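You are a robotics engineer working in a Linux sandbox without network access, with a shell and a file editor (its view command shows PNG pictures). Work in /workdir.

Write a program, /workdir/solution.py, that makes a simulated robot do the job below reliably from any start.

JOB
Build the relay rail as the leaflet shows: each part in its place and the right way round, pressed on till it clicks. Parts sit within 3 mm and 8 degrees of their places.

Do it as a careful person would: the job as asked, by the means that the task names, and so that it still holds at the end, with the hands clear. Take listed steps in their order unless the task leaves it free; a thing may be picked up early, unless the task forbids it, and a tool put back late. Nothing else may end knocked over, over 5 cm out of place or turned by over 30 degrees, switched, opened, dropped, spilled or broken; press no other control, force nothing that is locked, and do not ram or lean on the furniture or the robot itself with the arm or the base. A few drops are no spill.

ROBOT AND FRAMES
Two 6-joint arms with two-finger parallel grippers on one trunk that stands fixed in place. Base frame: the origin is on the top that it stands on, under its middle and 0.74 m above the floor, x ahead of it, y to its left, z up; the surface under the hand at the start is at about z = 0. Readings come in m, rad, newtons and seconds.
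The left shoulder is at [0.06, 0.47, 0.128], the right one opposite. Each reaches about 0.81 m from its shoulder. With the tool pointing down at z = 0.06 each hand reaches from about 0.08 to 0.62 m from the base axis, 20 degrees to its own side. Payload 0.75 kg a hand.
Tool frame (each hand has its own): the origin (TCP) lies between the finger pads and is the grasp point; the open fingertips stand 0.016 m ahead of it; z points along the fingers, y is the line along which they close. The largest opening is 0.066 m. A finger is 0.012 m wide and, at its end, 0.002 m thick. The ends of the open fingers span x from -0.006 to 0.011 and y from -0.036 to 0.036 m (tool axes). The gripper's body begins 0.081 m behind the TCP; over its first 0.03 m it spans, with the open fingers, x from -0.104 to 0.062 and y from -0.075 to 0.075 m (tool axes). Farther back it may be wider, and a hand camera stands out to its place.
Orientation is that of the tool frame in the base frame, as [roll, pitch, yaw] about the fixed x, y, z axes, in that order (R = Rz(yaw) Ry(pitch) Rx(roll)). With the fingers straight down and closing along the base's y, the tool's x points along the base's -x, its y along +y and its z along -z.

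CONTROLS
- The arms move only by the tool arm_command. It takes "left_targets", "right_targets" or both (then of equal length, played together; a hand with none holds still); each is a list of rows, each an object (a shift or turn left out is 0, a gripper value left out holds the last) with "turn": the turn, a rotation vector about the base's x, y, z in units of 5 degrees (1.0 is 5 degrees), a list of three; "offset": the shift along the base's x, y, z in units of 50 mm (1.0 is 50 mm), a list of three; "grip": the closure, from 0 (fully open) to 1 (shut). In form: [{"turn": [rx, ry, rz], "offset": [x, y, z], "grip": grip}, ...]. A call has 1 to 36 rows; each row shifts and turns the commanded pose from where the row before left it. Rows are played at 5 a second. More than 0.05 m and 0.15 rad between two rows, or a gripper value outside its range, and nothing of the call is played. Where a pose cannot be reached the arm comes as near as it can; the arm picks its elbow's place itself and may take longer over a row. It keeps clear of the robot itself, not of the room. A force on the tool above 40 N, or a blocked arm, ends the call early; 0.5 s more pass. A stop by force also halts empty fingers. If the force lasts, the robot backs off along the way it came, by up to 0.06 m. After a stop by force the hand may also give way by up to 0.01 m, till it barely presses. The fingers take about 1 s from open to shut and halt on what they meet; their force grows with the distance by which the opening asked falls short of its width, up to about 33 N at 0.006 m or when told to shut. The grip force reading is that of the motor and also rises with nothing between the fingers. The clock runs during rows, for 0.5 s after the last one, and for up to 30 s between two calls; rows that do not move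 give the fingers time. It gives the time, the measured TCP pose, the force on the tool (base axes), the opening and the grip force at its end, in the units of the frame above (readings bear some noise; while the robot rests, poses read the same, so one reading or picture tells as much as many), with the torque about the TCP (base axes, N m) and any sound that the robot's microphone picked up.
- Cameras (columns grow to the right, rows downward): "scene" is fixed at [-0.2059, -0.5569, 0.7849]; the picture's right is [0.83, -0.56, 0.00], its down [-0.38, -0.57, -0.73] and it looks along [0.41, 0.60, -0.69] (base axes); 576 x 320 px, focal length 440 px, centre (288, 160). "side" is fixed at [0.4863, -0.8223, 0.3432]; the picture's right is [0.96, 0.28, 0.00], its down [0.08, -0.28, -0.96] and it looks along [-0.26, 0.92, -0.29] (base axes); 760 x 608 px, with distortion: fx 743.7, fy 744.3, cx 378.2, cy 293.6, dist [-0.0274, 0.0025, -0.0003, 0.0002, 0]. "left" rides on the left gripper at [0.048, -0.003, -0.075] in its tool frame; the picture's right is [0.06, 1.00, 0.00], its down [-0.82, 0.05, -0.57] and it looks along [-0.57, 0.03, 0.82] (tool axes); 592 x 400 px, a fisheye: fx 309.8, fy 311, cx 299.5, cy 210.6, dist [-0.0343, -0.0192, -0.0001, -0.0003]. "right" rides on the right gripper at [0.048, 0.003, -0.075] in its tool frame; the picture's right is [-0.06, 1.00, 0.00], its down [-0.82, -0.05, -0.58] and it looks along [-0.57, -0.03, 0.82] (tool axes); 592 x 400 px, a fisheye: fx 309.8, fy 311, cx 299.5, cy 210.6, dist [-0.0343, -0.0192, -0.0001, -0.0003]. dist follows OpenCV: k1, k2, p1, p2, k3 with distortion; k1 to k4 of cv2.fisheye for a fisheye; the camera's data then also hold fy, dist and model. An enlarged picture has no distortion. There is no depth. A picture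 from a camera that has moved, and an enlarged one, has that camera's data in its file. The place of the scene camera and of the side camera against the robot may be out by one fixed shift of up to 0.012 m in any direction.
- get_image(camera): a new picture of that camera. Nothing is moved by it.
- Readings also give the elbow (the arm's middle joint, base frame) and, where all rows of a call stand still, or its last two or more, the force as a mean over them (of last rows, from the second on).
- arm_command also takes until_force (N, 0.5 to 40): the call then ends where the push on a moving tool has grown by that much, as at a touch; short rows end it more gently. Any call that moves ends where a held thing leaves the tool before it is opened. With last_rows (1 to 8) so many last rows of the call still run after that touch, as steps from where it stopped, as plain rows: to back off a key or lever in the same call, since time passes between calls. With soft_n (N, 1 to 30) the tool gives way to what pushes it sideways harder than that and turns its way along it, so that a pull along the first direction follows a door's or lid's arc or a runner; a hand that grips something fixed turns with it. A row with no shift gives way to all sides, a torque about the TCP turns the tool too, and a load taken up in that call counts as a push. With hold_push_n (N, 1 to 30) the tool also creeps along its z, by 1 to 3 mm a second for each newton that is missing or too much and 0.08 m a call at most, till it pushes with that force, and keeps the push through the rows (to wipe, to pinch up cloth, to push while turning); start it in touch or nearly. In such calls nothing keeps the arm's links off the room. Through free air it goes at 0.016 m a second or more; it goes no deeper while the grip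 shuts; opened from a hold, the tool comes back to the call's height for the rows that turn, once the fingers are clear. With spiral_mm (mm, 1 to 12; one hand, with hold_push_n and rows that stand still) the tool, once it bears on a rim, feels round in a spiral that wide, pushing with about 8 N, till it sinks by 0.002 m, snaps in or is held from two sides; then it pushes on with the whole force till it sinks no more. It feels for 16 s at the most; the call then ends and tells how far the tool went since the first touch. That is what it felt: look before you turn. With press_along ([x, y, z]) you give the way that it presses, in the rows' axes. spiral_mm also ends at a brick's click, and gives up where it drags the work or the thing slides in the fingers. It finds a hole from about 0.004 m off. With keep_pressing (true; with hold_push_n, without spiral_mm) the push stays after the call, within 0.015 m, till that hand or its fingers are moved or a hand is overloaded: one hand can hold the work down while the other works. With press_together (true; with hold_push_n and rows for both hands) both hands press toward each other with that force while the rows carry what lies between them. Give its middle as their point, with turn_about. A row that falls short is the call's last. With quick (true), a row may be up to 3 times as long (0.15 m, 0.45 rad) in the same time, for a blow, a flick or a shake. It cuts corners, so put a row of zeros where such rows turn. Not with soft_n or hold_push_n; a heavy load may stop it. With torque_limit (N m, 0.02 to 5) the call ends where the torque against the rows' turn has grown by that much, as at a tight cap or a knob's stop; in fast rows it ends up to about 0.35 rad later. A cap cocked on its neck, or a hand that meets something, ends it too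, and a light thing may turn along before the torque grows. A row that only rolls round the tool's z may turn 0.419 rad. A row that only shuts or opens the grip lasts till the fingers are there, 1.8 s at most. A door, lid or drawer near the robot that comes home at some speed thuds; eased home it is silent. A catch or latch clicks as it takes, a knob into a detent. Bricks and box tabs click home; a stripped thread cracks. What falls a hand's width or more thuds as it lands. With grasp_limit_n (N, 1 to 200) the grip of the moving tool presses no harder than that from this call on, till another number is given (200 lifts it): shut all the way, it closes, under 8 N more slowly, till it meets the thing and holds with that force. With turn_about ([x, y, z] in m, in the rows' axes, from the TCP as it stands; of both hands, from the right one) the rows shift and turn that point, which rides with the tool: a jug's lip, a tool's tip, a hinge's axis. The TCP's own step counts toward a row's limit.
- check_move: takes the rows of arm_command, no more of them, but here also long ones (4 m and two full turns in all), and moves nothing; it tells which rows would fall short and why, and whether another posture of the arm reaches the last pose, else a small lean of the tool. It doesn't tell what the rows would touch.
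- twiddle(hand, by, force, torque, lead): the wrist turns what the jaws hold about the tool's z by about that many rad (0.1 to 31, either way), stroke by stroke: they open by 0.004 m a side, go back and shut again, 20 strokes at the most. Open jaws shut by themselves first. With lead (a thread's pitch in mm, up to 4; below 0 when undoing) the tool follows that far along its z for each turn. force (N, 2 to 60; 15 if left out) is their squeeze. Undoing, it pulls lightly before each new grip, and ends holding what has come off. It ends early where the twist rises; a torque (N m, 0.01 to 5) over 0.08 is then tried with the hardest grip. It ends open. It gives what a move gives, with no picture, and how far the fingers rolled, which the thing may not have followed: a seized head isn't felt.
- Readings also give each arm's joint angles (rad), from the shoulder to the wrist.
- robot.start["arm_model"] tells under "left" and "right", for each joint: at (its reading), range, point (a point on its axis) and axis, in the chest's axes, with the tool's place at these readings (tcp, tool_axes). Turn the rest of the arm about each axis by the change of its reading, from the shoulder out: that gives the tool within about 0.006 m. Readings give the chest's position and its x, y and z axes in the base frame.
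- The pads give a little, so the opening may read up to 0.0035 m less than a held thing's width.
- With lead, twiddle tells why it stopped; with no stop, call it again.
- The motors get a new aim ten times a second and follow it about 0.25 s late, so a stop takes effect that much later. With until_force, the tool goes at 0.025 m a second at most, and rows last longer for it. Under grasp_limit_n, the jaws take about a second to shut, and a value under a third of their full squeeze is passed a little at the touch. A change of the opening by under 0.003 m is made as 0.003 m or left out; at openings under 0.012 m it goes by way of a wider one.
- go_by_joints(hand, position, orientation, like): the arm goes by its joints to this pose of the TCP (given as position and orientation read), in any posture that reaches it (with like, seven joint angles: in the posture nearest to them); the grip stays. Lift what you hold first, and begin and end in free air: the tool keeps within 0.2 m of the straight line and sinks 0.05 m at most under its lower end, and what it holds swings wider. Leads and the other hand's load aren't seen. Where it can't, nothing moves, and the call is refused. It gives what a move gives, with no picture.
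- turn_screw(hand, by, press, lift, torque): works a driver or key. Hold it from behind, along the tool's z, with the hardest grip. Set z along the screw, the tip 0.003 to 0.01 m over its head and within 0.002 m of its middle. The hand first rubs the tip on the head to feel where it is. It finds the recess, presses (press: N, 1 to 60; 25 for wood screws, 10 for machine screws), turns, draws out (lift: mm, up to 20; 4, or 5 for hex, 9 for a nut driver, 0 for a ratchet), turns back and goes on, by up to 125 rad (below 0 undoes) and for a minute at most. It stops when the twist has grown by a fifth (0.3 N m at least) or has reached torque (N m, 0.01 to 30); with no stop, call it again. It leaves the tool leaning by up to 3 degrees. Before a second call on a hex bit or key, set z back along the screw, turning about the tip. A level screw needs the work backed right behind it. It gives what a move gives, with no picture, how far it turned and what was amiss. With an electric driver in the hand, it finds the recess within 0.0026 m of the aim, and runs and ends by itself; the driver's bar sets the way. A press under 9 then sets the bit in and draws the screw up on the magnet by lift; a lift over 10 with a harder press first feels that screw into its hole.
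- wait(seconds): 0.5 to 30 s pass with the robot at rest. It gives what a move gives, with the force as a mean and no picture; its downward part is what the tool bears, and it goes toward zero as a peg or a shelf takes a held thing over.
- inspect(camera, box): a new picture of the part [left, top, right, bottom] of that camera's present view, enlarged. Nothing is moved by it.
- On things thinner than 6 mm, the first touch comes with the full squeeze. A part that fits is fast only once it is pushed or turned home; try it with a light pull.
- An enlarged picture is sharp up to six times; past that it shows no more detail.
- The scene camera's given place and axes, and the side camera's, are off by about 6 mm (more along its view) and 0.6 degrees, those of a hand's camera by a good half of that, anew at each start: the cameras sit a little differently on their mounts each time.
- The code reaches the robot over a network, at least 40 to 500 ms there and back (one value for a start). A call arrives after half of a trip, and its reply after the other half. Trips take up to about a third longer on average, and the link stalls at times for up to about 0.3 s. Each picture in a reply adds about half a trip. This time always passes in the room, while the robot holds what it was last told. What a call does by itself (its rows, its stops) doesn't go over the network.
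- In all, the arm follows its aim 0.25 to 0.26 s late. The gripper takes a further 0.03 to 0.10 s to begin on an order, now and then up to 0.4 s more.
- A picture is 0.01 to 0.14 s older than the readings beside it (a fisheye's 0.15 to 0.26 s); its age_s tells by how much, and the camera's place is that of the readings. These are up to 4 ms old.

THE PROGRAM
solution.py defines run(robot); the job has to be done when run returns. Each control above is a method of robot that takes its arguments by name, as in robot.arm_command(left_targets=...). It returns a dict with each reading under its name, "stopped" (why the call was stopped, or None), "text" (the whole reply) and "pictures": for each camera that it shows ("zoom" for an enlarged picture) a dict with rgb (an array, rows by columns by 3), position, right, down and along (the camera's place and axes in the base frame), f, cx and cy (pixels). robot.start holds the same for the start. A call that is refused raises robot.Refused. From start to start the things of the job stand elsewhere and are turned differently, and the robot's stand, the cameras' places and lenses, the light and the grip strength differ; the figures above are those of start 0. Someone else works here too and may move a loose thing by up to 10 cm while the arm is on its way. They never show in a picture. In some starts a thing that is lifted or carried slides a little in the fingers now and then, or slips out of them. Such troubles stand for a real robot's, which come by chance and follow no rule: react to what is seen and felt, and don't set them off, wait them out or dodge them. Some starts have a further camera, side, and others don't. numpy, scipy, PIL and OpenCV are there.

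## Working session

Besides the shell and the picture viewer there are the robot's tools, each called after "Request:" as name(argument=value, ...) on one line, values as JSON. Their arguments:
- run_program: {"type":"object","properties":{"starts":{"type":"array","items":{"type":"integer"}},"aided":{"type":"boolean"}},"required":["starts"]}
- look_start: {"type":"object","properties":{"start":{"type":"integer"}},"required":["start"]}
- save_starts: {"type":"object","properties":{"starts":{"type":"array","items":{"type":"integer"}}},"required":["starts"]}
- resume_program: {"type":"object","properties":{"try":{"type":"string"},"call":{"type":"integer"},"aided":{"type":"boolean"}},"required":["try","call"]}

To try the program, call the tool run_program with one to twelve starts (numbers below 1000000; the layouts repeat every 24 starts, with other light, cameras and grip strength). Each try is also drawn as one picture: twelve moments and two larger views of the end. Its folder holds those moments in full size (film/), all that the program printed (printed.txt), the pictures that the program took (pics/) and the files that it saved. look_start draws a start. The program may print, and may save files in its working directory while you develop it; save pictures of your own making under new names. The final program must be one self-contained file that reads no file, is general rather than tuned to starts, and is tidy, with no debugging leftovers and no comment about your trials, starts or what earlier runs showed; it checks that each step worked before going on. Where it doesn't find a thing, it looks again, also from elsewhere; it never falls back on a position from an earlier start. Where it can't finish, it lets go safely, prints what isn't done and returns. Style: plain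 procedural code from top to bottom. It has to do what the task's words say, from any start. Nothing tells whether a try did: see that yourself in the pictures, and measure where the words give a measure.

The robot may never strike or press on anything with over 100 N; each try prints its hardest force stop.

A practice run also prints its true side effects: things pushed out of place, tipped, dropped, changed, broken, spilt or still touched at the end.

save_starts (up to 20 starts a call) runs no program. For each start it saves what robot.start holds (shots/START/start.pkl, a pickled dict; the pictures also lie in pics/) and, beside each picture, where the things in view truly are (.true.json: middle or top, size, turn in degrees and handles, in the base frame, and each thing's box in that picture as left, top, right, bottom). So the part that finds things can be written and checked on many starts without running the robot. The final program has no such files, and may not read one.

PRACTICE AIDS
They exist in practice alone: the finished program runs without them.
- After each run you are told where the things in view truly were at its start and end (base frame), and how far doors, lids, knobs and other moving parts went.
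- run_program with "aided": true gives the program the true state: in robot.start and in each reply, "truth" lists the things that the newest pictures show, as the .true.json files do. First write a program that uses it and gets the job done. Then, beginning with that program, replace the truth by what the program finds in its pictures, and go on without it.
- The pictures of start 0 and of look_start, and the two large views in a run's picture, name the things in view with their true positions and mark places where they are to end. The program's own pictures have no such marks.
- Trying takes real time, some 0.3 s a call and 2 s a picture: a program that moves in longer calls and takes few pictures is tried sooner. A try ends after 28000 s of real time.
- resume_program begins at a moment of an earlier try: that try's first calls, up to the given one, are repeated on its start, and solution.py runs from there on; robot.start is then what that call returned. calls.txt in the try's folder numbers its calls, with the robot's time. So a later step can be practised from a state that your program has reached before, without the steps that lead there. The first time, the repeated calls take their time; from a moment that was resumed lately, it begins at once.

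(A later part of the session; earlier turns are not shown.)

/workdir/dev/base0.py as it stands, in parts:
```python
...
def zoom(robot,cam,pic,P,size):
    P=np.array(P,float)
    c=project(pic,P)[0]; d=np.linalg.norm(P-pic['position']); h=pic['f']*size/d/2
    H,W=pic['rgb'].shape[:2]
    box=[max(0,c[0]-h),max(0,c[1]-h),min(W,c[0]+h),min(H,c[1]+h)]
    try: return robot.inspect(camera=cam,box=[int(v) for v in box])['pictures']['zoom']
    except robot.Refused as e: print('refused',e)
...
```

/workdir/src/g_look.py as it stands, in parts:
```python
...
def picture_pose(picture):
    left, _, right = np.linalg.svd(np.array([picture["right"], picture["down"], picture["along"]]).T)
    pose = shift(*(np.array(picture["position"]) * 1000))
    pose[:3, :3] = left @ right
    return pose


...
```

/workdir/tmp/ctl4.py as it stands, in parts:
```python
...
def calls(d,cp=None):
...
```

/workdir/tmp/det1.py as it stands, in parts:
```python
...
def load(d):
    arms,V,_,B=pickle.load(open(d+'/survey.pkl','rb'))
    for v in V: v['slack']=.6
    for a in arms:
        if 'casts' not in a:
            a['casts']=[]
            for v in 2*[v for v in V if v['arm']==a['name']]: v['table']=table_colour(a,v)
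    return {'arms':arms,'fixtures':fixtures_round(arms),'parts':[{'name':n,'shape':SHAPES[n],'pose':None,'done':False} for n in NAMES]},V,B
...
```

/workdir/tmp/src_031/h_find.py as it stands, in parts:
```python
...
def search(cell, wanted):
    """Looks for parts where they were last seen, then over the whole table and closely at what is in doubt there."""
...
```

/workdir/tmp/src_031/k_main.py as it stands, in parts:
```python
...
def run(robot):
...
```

View /workdir/runs/031_start143/film.png

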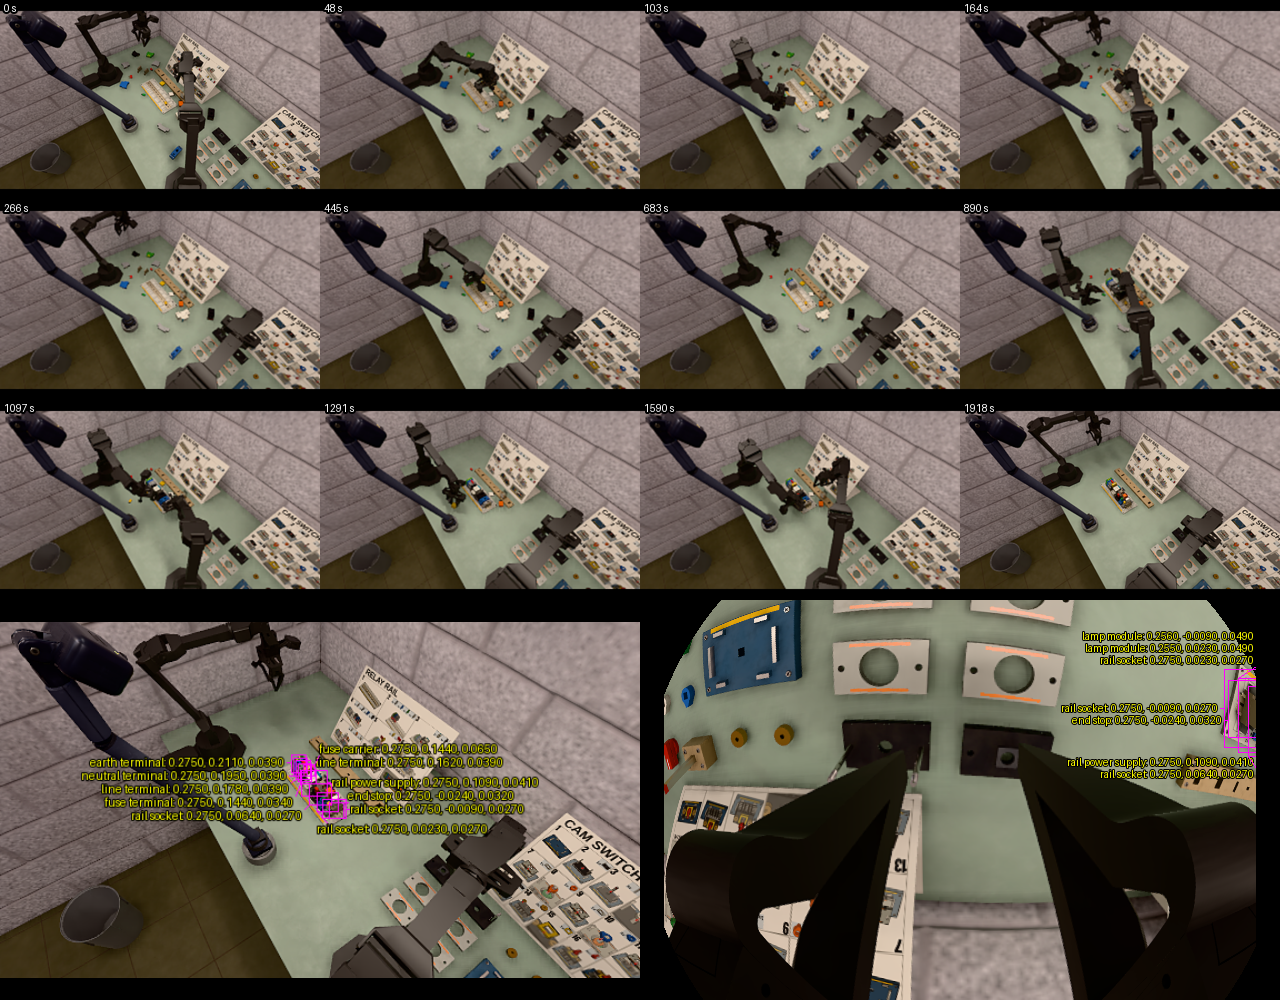

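```bash
cd /workdir && cat > dev/seq.py <<'EOF'
import sys
rows=[l.split() for l in open('/workdir/runs/%s/calls.txt'%sys.argv[1])]
out='';last=None
for r in rows:
    if int(r[0])<int(sys.argv[2]): continue
    c={'go_by_joints':'G','arm_command':'.','inspect':'i','check_move':''}[r[3]]
    if c=='G' and last!='G': out+='\n%s '%r[0]
    if c=='i': out+='[%s]'%r[0]
    else: out+=c
    if c in 'Gi' and c: last=c
print(out)
EOF
python dev/seq.py 031_start143 690; cat dev/sheet.py
```

```text
[690][691].[693][694]...[698]........[708].....
718 G.[721][722].[725][726]...[730]......
737 G.[739][740].................[758][759]
760 G.G.[764][765].[767][768]..[771].......[780][781].................[799][800]
801 G.G.[806][807].[810][811]..[814]......[821].....
830 G.[832][833].[836][837]...[843]......
855 G.[857][858].............[872][873]
874 G.G.[879][880].[883][884]..[887].......[895][896].............[910][911]
912 G.G.[916][917].[919][920]..[923].......[932][933]...................[953][954]
955 G.G.[960][961].[963][964]..[967]........[976].....
982 G.[984][985].[987][988]..[991]......
998 G.[1000][1001].................[1019][1020]
1021 G.G.[1025][1026].[1028][1029]..[1032].........[1043].....
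1053 G.G.[1058][1059].[1062][1063]..[1067].......[1080][1081]...............[1097][1098]..
import sys,glob,cv2,numpy as np
fs=[f for g in sys.argv[3:] for f in sorted(glob.glob(g))];n=int(sys.argv[1]);s=int(sys.argv[2]);ims=[]
for f in fs:
    im=cv2.resize(cv2.imread(f),(s,s),interpolation=cv2.INTER_AREA);cv2.putText(im,f.split('/')[-1][:-4],(3,13),0,.42,(0,255,255),1);ims.append(im)
ims+=[ims[0]*0]*(-len(ims)%n)
cv2.imwrite('/workdir/tmp/m.png',np.vstack([np.hstack(ims[i:i+n]) for i in range(0,len(ims),n)]))
```

```bash
cd /workdir && ls runs/031_start143/pics | grep png | sort -n | tail -60 | tr '\n' ' '
```

```text
871_zoom.png 874_zoom.png 881_zoom.png 892_zoom.png 893_zoom.png 896_zoom.png 897_zoom.png 903_zoom.png 918_zoom.png 919_zoom.png 933_zoom.png 934_zoom.png 940_zoom.png 941_zoom.png 944_zoom.png 945_zoom.png 948_zoom.png 956_zoom.png 957_zoom.png 972_zoom.png 973_zoom.png 978_zoom.png 979_zoom.png 981_zoom.png 982_zoom.png 985_zoom.png 994_zoom.png 995_zoom.png 1015_zoom.png 1017_zoom.png 1023_zoom.png 1024_zoom.png 1026_zoom.png 1027_zoom.png 1030_zoom.png 1039_zoom.png 1047_zoom.png 1048_zoom.png 1050_zoom.png 1051_zoom.png 1054_zoom.png 1063_zoom.png 1064_zoom.png 1083_zoom.png 1084_zoom.png 1089_zoom.png 1090_zoom.png 1092_zoom.png 1093_zoom.png 1096_zoom.png 1107_zoom.png 1122_zoom.png 1123_zoom.png 1126_zoom.png 1128_zoom.png 1132_zoom.png 1145_zoom.png 1146_zoom.png 1162_zoom.png 1163_zoom.png 
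```

```bash
cd /workdir && cat > dev/pic.py <<'EOF'
import sys,glob,subprocess
d='/workdir/runs/'+sys.argv[1]
calls=[int(l.split()[0]) for l in open(d+'/calls.txt') if 'inspect' in l]
pics=sorted(glob.glob(d+'/pics/*zoom.png'),key=lambda f:int(f.split('/')[-1].split('_')[0]))
assert len(calls)==len(pics),(len(calls),len(pics))
m=dict(zip(calls,pics))
subprocess.run(['python','/workdir/dev/sheet.py',sys.argv[2],sys.argv[3]]+[m[int(c)] if int(c)>0 else pics[int(c)] for c in sys.argv[4:]])
EOF
python dev/pic.py 031_start143 3 500 799 800 872 873 953 954
```

```text
(no output)
```

View /workdir/tmp/m.png

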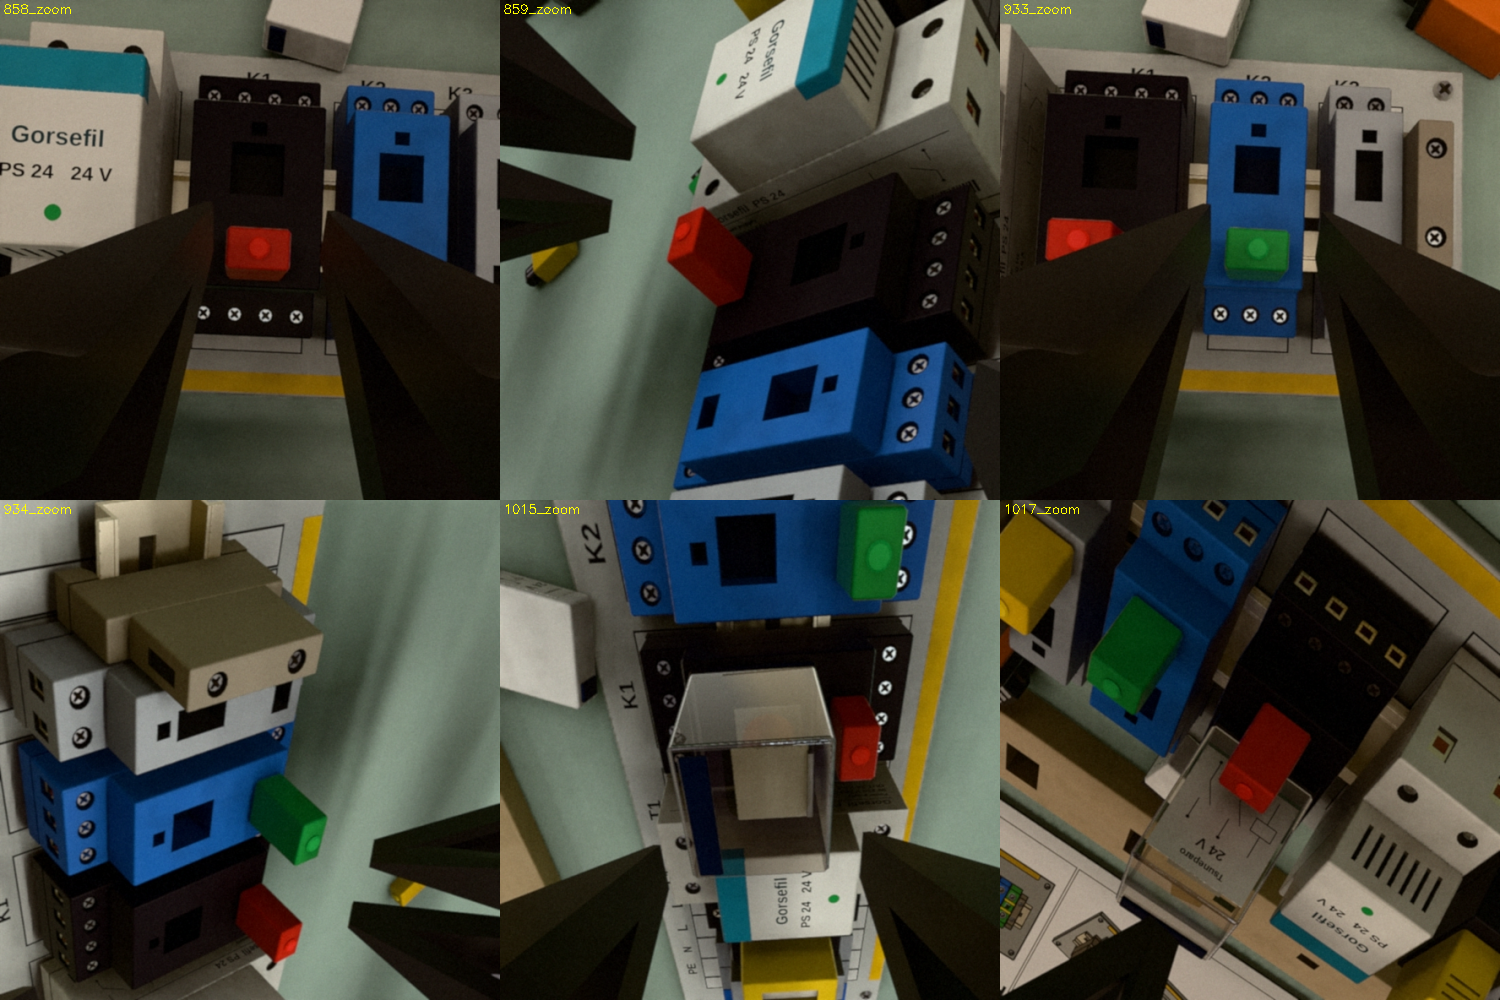

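```bash
cd /workdir && sed -n 778,801p runs/031_start143/calls.txt | awk '{printf "%s:%s:%.1f ", $1,substr($4,1,3),$2-p; p=$2}'; echo; sed -n 930,955p runs/031_start143/calls.txt | awk '{printf "%s:%s:%.1f ", $1,substr($4,1,3),$2-p; p=$2}'; echo; cat dev/rec.py; ls runs/*/log.txt | wc -l; grep -ho "heard.*" runs/0[23]*/log.txt | cut -c1-60 | sort | uniq -c | sort -rn | head -20
```

```text
778:arm:1398.9 779:arm:5.3 780:ins:0.2 781:ins:0.2 782:arm:2.0 783:arm:1.7 784:arm:1.2 785:arm:1.3 786:arm:1.3 787:arm:1.2 788:arm:1.3 789:arm:1.9 790:arm:1.9 791:arm:1.3 792:arm:1.2 793:arm:1.3 794:arm:1.2 795:arm:1.3 796:arm:1.3 797:arm:1.0 798:arm:2.3 799:ins:0.2 800:ins:0.2 801:go_:4.6 
930:che:1641.0 931:arm:4.3 932:ins:0.2 933:ins:0.3 934:arm:2.0 935:arm:1.2 936:arm:1.7 937:arm:1.3 938:arm:1.2 939:arm:1.3 940:arm:1.3 941:arm:2.1 942:arm:1.8 943:arm:1.3 944:arm:1.3 945:arm:1.3 946:arm:1.2 947:arm:1.3 948:arm:1.3 949:arm:1.3 950:arm:1.2 951:arm:1.9 952:arm:2.3 953:ins:0.2 954:ins:0.2 955:go_:3.1 
# dev wrapper: records every reply (rec.pkl, a stream of pickles) and logs to log.txt
import pickle as _pk, time as _tm, os as _os, traceback as _tb
np.set_printoptions(precision=2,suppress=True,linewidth=200)
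_LOG=open('log.txt','w') if 'runs' in _os.getcwd() else None
_N=[0,0.0];LAST=[None]
def log(*a):
    print('[%d %.0f]'%tuple(_N),*[round(float(x),2) if isinstance(x,(float,np.floating)) else x for x in a],file=_LOG,flush=True)
class Rec:
    def __init__(s,r):
        s.r=r;s.start=r.start;s.Refused=r.Refused;s.f=open('rec.pkl','wb');_pk.dump(r.start,s.f)
    def __getattr__(s,n):
        def call(**k):
            out=getattr(s.r,n)(**k);_N[0]+=1;_N[1]=out.get('time_s',_N[1]);LAST[0]=out if n!='check_move' else LAST[0]
            keep=dict(out);keep['pictures']={c:dict(p,rgb=cv2.imencode('.png',p['rgb'],[cv2.IMWRITE_PNG_COMPRESSION,1])[1]) for c,p in out.get('pictures',{}).items()}
            _pk.dump((n,k,keep),s.f);s.f.flush()
            if n not in('inspect','get_image','check_move'):
                extra=[l for l in out['text'].split('\n') if not l.startswith(('left_','right_','time_s','chest','left joints allow','right joints allow','stops so far','stopped in'))]
                if extra or out['stopped']: log('REPLY',out['stopped'],extra)
            return out
        return call
_run=run
def run(robot):
    t=_tm.time();c=_tm.process_time()
    try: _run(Rec(robot))
    except Exception: log(_tb.format_exc());print(_tb.format_exc()[-90:])
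    print('real %.0f cpu %.0f MB %d'%(_tm.time()-t,_tm.process_time()-c,__import__('resource').getrusage(0).ru_maxrss/1024))
def checkpoint(cell,tag=''):
    c={k:v for k,v in cell.items() if k not in('robot','reply','found')};sh=[p.pop('shape') for p in cell['parts']]
    _pk.dump(c,open('cp%d.pkl'%_N[0],'wb'))
    for p,s in zip(cell['parts'],sh): p['shape']=s
    log('CHECKPOINT',tag)
def restore(robot,path):
    cell=_pk.load(open('/workdir/runs/'+path,'rb'));cell['robot']=robot;_N[0]=int(path.split('cp')[-1][:-4])
    for p in cell['parts']: p['shape']=SHAPES[p['name']];p.setdefault('missed',[])
    return cell
def save_view(view,items,name):
    im=(255*(view['rgb']/255)**.7).astype(np.uint8)
    for it in items:
        for p in outline(it[0],it[1],view)['pixels']: cv2.circle(im,tuple(np.round(p*16).astype(int).tolist()),18,it[2] if len(it)>2 else (255,0,255),-1,cv2.LINE_AA,4)
    cv2.imwrite('v%04d_%s.jpg'%(_N[0],name.replace(' ','_')),im[...,::-1])
def side_zoom(cell,point,radius=45,name='side'):
    l,r=[a['shoulder'][:3,3] for a in cell['arms']];d=l-r;B=shift(*((l+r)/2*[1,1,0]))@turn(0,0,np.arctan2(d[1],d[0])-np.pi/2)@shift(-60,0,0)
    st=_pk.load(open('/workdir/shots/%d/start.pkl'%(int(_os.getcwd().split('start')[-1].split('_')[0])%24),'rb'))['pictures'];cam='side' if 'side' in st else 'scene';p=st[cam]
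    L=carry(inverse(B@picture_pose(p)),point);u=L[:2]/L[2]*p['f']+[p['cx'],p['cy']];h=radius/L[2]*p['f']
    im=cell['robot'].inspect(camera=cam,box=[int(x) for x in np.r_[u-h,u+h]])['pictures']['zoom']['rgb']
    cv2.imwrite('v%04d_%s.jpg'%(_N[0],name),(255*(im[...,::-1]/255)**.7).astype(np.uint8))
def dd(a,b,S=None):
    m=np.eye(4) if S is None else shift(*S['middle'])
    return (difference(a@m,b@m)*[1,1,1,57.3,57.3,57.3]).round(1)
65
    828 heard: snap']
```

```bash
cd /workdir && grep -h "REPLY" runs/0[23]*/log.txt | sed 's/^\[[0-9 ]*\] //; s/[0-9][0-9.]*/N/g' | cut -c1-200 | sort | uniq -c | sort -rn | head -20; grep -l "pop" runs/*/log.txt; grep -h -B3 -A4 "pop" runs/*/log.txt | cut -c1-200 | head -70
```

```text
    828 REPLY None ['heard: snap']
    153 REPLY None ["left hand out of reach, approached as far as the arm can: row N (row N: the arm would meet the robot's body; short by N m and N rad)"]
     47 REPLY None ["right hand out of reach, approached as far as the arm can: row N (row N: the arm would meet the robot's body; short by N m and N rad)"]
     13 REPLY stopped in row N (left hand): the held thing left the tool; the commanded pose is now the measured one []
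      8 REPLY stopped in row N (right hand): the held thing left the tool; the commanded pose is now the measured one []
      3 REPLY stopped in row N (left hand): the arm was blocked (arm near the robot's body); the commanded pose is now the measured one []
      1 REPLY stopped in row N (left hand): the force on the tool passed its limit at N N (the readings are from after the stop); the commanded pose is now the measured one []
runs/014_start0/log.txt
runs/019_start0/log.txt
[204 309] -8 [ 0.62 -0.09 -1.2   0.34 -0.4   0.08] F [ 1.5 -2.4 13.3] o 38.8 32.7
[205 310] -11 [ 0.74  0.05 -1.26  0.39 -0.44  0.07] F [-0.8  1.6 21.7] o 38.8 32.9
[206 311] -14 [ 0.72  0.02 -1.34  0.42 -0.53  0.2 ] F [-1.9  2.5 25.5] o 38.8 32.9
[208 313] REPLY None ['heard: pop']
[208 313] [ 0.44  0.02  1.91  0.29 -0.23  0.16] F [ 0.2  0.  -5.9] o 38.8 33.5
[209 313] hand 0.33 [ 0.12  0.06 -0.13  1.35  0.61  0.48] sd [0.17 0.25 0.36 0.91 0.23 0.48] mid [ 2.46  0.01 21.71] y [ 0.01 -1.    0.02]
[215 322] stereo 0.57 [ 0.09 -0.03  1.32 -0.29 -0.27  0.15] 11.67
[215 322] CHECKPOINT 
--
[474 840] hold 0.58 [-1.8 -0.2  0.8 -0.5 -0.4  0.4]
[475 842] steer 0 [ 0.3 -0.5 -1. ]
[476 843] steer 1 [ 0.7 -0.1  2.6]
[477 845] REPLY None ['heard: pop']
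[477 845] steer 2 [ 0.9 -0.2  2.3]
[478 846] steer 3 [ 0.8 -0.3  0.8]
[479 847] steer 4 [-0.  -0.3 -0.3]
[480 849] REPLY None ['heard: snap']
```

```bash
cd /workdir && cat > tmp/ex1.py <<'EOF'
import glob,re,numpy as np,collections
R=collections.defaultdict(list)
for f in sorted(glob.glob('/workdir/runs/0[23]*/log.txt')):
    L=open(f).read().split('\n');presses=[];snapat=None
    for i,l in enumerate(L):
        if ' down ' in l: presses=[]
        if ' hold ' in l: snapat=None
        if 'heard: snap' in l: snapat=L[i+1].split('] ',1)[1][:70]
        m=re.search(r'EXAMINE (.*) True ([\d.]+) \[(.*)\]',l)
        if m: R[m[1]].append((float(m[3].split()[2]),f.split('/')[3],snapat))
for k,v in R.items():
    z=np.array([x[0] for x in v]);print(k,len(z),z.mean().round(2),z.std().round(2),z.max(),collections.Counter(' '.join(str(x[2]).split()[:2])[:8] if x[2] and x[2].startswith('press') else str(x[2]).split()[0] for x in v).most_common())
for k in('red lamp','green lamp','yellow lamp'):
    for x in sorted(R[k],key=lambda x:-x[0])[:3]: print(k,x)
EOF
python tmp/ex1.py
```

```text
end stop 90 0.07 0.21 0.6 [('press 6', 26), ('press 12', 25), ('press 9', 24), ('press 18', 6), ('press 3', 4), ('press 15', 3), ('steer', 2)]
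earth terminal 45 -0.12 0.14 0.14 [('press 12', 14), ('press 18', 11), ('press 15', 7), ('press 21', 7), ('press 24', 4), ('press 9', 1), ('press 27', 1)]
neutral terminal 45 -0.01 0.14 0.28 [('press 15', 12), ('press 12', 11), ('press 21', 7), ('press 18', 6), ('press 9', 5), ('press 24', 3), ('press 27', 1)]
line terminal 90 -0.01 0.16 0.48 [('press 18', 25), ('press 15', 21), ('press 12', 14), ('press 9', 11), ('press 21', 10), ('press 24', 6), ('press 27', 1), ('steer', 1), ('press 30', 1)]
fuse terminal 47 -0.0 0.29 1.11 [('press 15', 13), ('press 18', 11), ('press 12', 10), ('press 21', 3), ('press 24', 2), ('press 9', 2), ('press 6', 2), ('None', 2), ('steer', 1), ('press 10', 1)]
power supply 46 0.03 0.46 2.6 [('press 21', 19), ('press 24', 10), ('press 18', 10), ('press 27', 3), ('press 30', 1), ('None', 1), ('press 15', 1), ('steer', 1)]
black socket 44 -0.18 0.18 0.4 [('press 12', 16), ('press 18', 14), ('press 15', 10), ('press 21', 3), ('press 24', 1)]
blue socket 44 -0.02 0.09 0.17 [('press 18', 16), ('press 15', 14), ('press 21', 9), ('press 12', 5)]
grey socket 44 -0.25 0.21 0.1 [('press 18', 14), ('press 12', 14), ('press 15', 10), ('press 21', 4), ('press 9', 1), ('press 3', 1)]
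bridge 44 0.08 0.27 1.33 [('press 6', 15), ('press 9', 14), ('press 12', 9), ('None', 2), ('press 3', 2), ('press 10', 1), ('press 15', 1)]
fuse carrier 42 0.28 0.25 0.81 [('press 18', 18), ('press 15', 15), ('press 21', 5), ('press 24', 3), ('press 12', 1)]
red lamp 42 0.09 0.22 0.93 [('press 15', 25), ('press 18', 10), ('press 12', 4), ('press 21', 2), ('press 24', 1)]
green lamp 42 0.01 0.19 0.77 [('press 15', 26), ('press 18', 7), ('press 12', 6), ('press 27', 1), ('press 24', 1), ('press 21', 1)]
yellow lamp 42 -0.0 0.2 0.53 [('press 15', 21), ('press 18', 11), ('press 21', 6), ('press 12', 4)]
clear relay 42 0.62 0.32 1.19 [('press 24', 24), ('press 21', 14), ('press 18', 2), ('press 27', 2)]
orange relay 42 0.37 0.26 1.23 [('press 24', 22), ('press 21', 13), ('press 27', 7)]
white relay 42 -0.09 0.27 0.8 [('press 24', 28), ('press 21', 8), ('press 27', 6)]
red lamp (0.93, '025_start34', 'press 15 [-0.1  0.2  1.2 -0.1  0.1  0. ] [1.0, -10.6, 7.5]')
red lamp (0.9, '024_start52', 'press 12 [ 0.4 -0.4  0.7 -0.1  0.2 -0.1] [-1.4, 0.4, 12.0]')
red lamp (0.34, '025_start35', 'press 18 [ 0.5 -0.5 -0.   0.   0.4 -0.1] [0.5, 3.7, 17.6]')
green lamp (0.77, '028_start56', 'press 15 [ 0.7 -0.1  0.9 -0.1  0.1 -0.1] [-0.2, -3.3, 11.2]')
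green lamp (0.51, '029_start129', 'press 15 [ 0.1  0.2  0.6 -0.1 -0.1 -0.2] [0.6, 5.0, 9.9]')
green lamp (0.28, '025_start91', 'press 15 [ 0.5  0.5 -0.1  0.1  0.4 -0.3] [-1.4, -4.5, 16.9]')
yellow lamp (0.53, '028_start58', 'press 12 [-0.5 -0.   0.5 -0.1 -0.1 -0.2] [-0.2, 1.7, 11.0]')
yellow lamp (0.26, '025_start33', 'press 12 [-0.6  0.5 -0.1  0.   0.   0.1] [0.7, 4.1, 14.7]')
yellow lamp (0.24, '027_start37', 'press 15 [ 0.1 -0.1  0.5 -0.3 -0.1  0.2] [2.1, 4.4, 12.0]')
```

```bash
cd /workdir; cat > dev/last.py <<'EOF'
import sys,glob,cv2,numpy as np
ims=[]
for d in sorted(glob.glob('/workdir/runs/%s_start*'%sys.argv[1])):
    for f in sorted(glob.glob(d+'/pics/*zoom.png'),key=lambda f:int(f.split('/')[-1].split('_')[0]))[-2:]:
        im=(255*(cv2.resize(cv2.imread(f),(380,380),interpolation=cv2.INTER_AREA)/255)**.65).astype(np.uint8);cv2.putText(im,d.split('start')[-1],(3,16),0,.6,(0,255,255),2);ims.append(im)
ims+=[ims[0]*0]*(-len(ims)%4)
cv2.imwrite('/workdir/tmp/m.png',np.vstack([np.hstack(ims[i:i+4]) for i in range(0,len(ims),4)]))
EOF
python dev/last.py 031; cat runs/031_start*/printed.txt
```

```text
All parts are mounted.
All parts are mounted.
All parts are mounted.
All parts are mounted.
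All parts are mounted.
All parts are mounted.
All parts are mounted.
```

View /workdir/tmp/m.png

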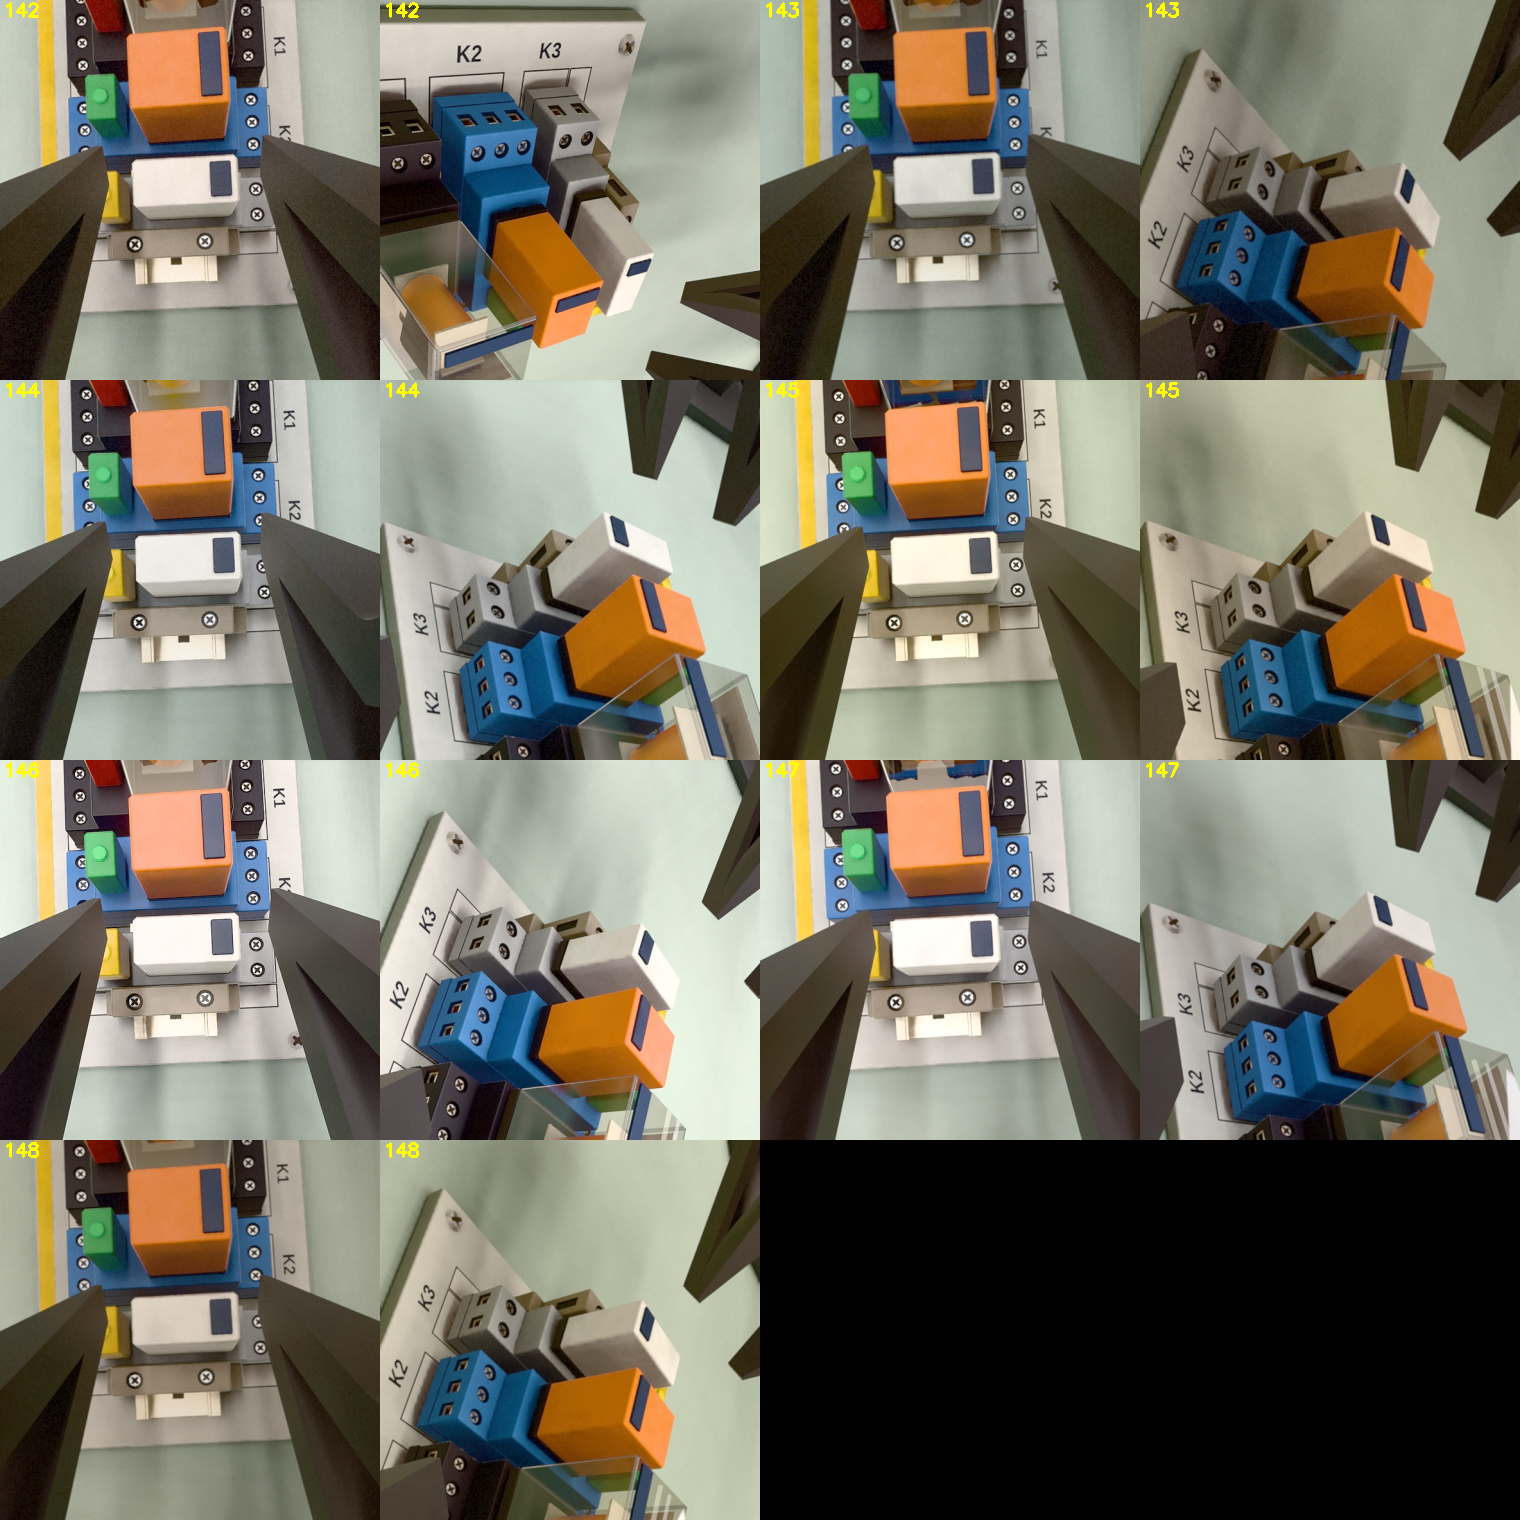

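```bash
cd /workdir; ls runs/031_start142/pics | grep -v zoom | head; python - <<'EOF'
import glob,json,cv2,numpy as np
# pictures that show most of the leaflet, rectified onto its plane
def best(d,oy):
    out=[]
    for f in glob.glob('/workdir/runs/%s/pics/*zoom.json'%d):
        j=json.load(open(f));R=np.array([j['right'],j['down'],j['along']]);p=np.array(j['position'])*1000
        u,v=np.meshgrid(np.linspace(0,1,12),np.linspace(0,1,12));P=np.stack([275+355-152*v,oy+212-424*u,265-265*v],-1)
        L=(P-p)@R.T;px=L[...,:2]/np.maximum(L[...,2:],1)*j['f']+[j['cx'],j['cy']]
        out.append((((px>0)&(px<590)).all(-1).mean(),f))
    return sorted(out)[::-1][:6]
b=best('031_start142',100);print(b)
import subprocess;subprocess.run(['python','dev/sheet.py','3','500']+[f.replace('json','png') for _,f in b])
EOF
```

```text
000_left.json
000_left.png
000_right.json
000_right.png
000_scene.json
000_scene.png
000_side.json
000_side.png
[(np.float64(0.9236111111111112), '/workdir/runs/031_start142/pics/1197_zoom.json'), (np.float64(0.6875), '/workdir/runs/031_start142/pics/144_zoom.json'), (np.float64(0.6597222222222222), '/workdir/runs/031_start142/pics/617_zoom.json'), (np.float64(0.6319444444444444), '/workdir/runs/031_start142/pics/377_zoom.json'), (np.float64(0.6111111111111112), '/workdir/runs/031_start142/pics/081_zoom.json'), (np.float64(0.6041666666666666), '/workdir/runs/031_start142/pics/787_zoom.json')]
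```

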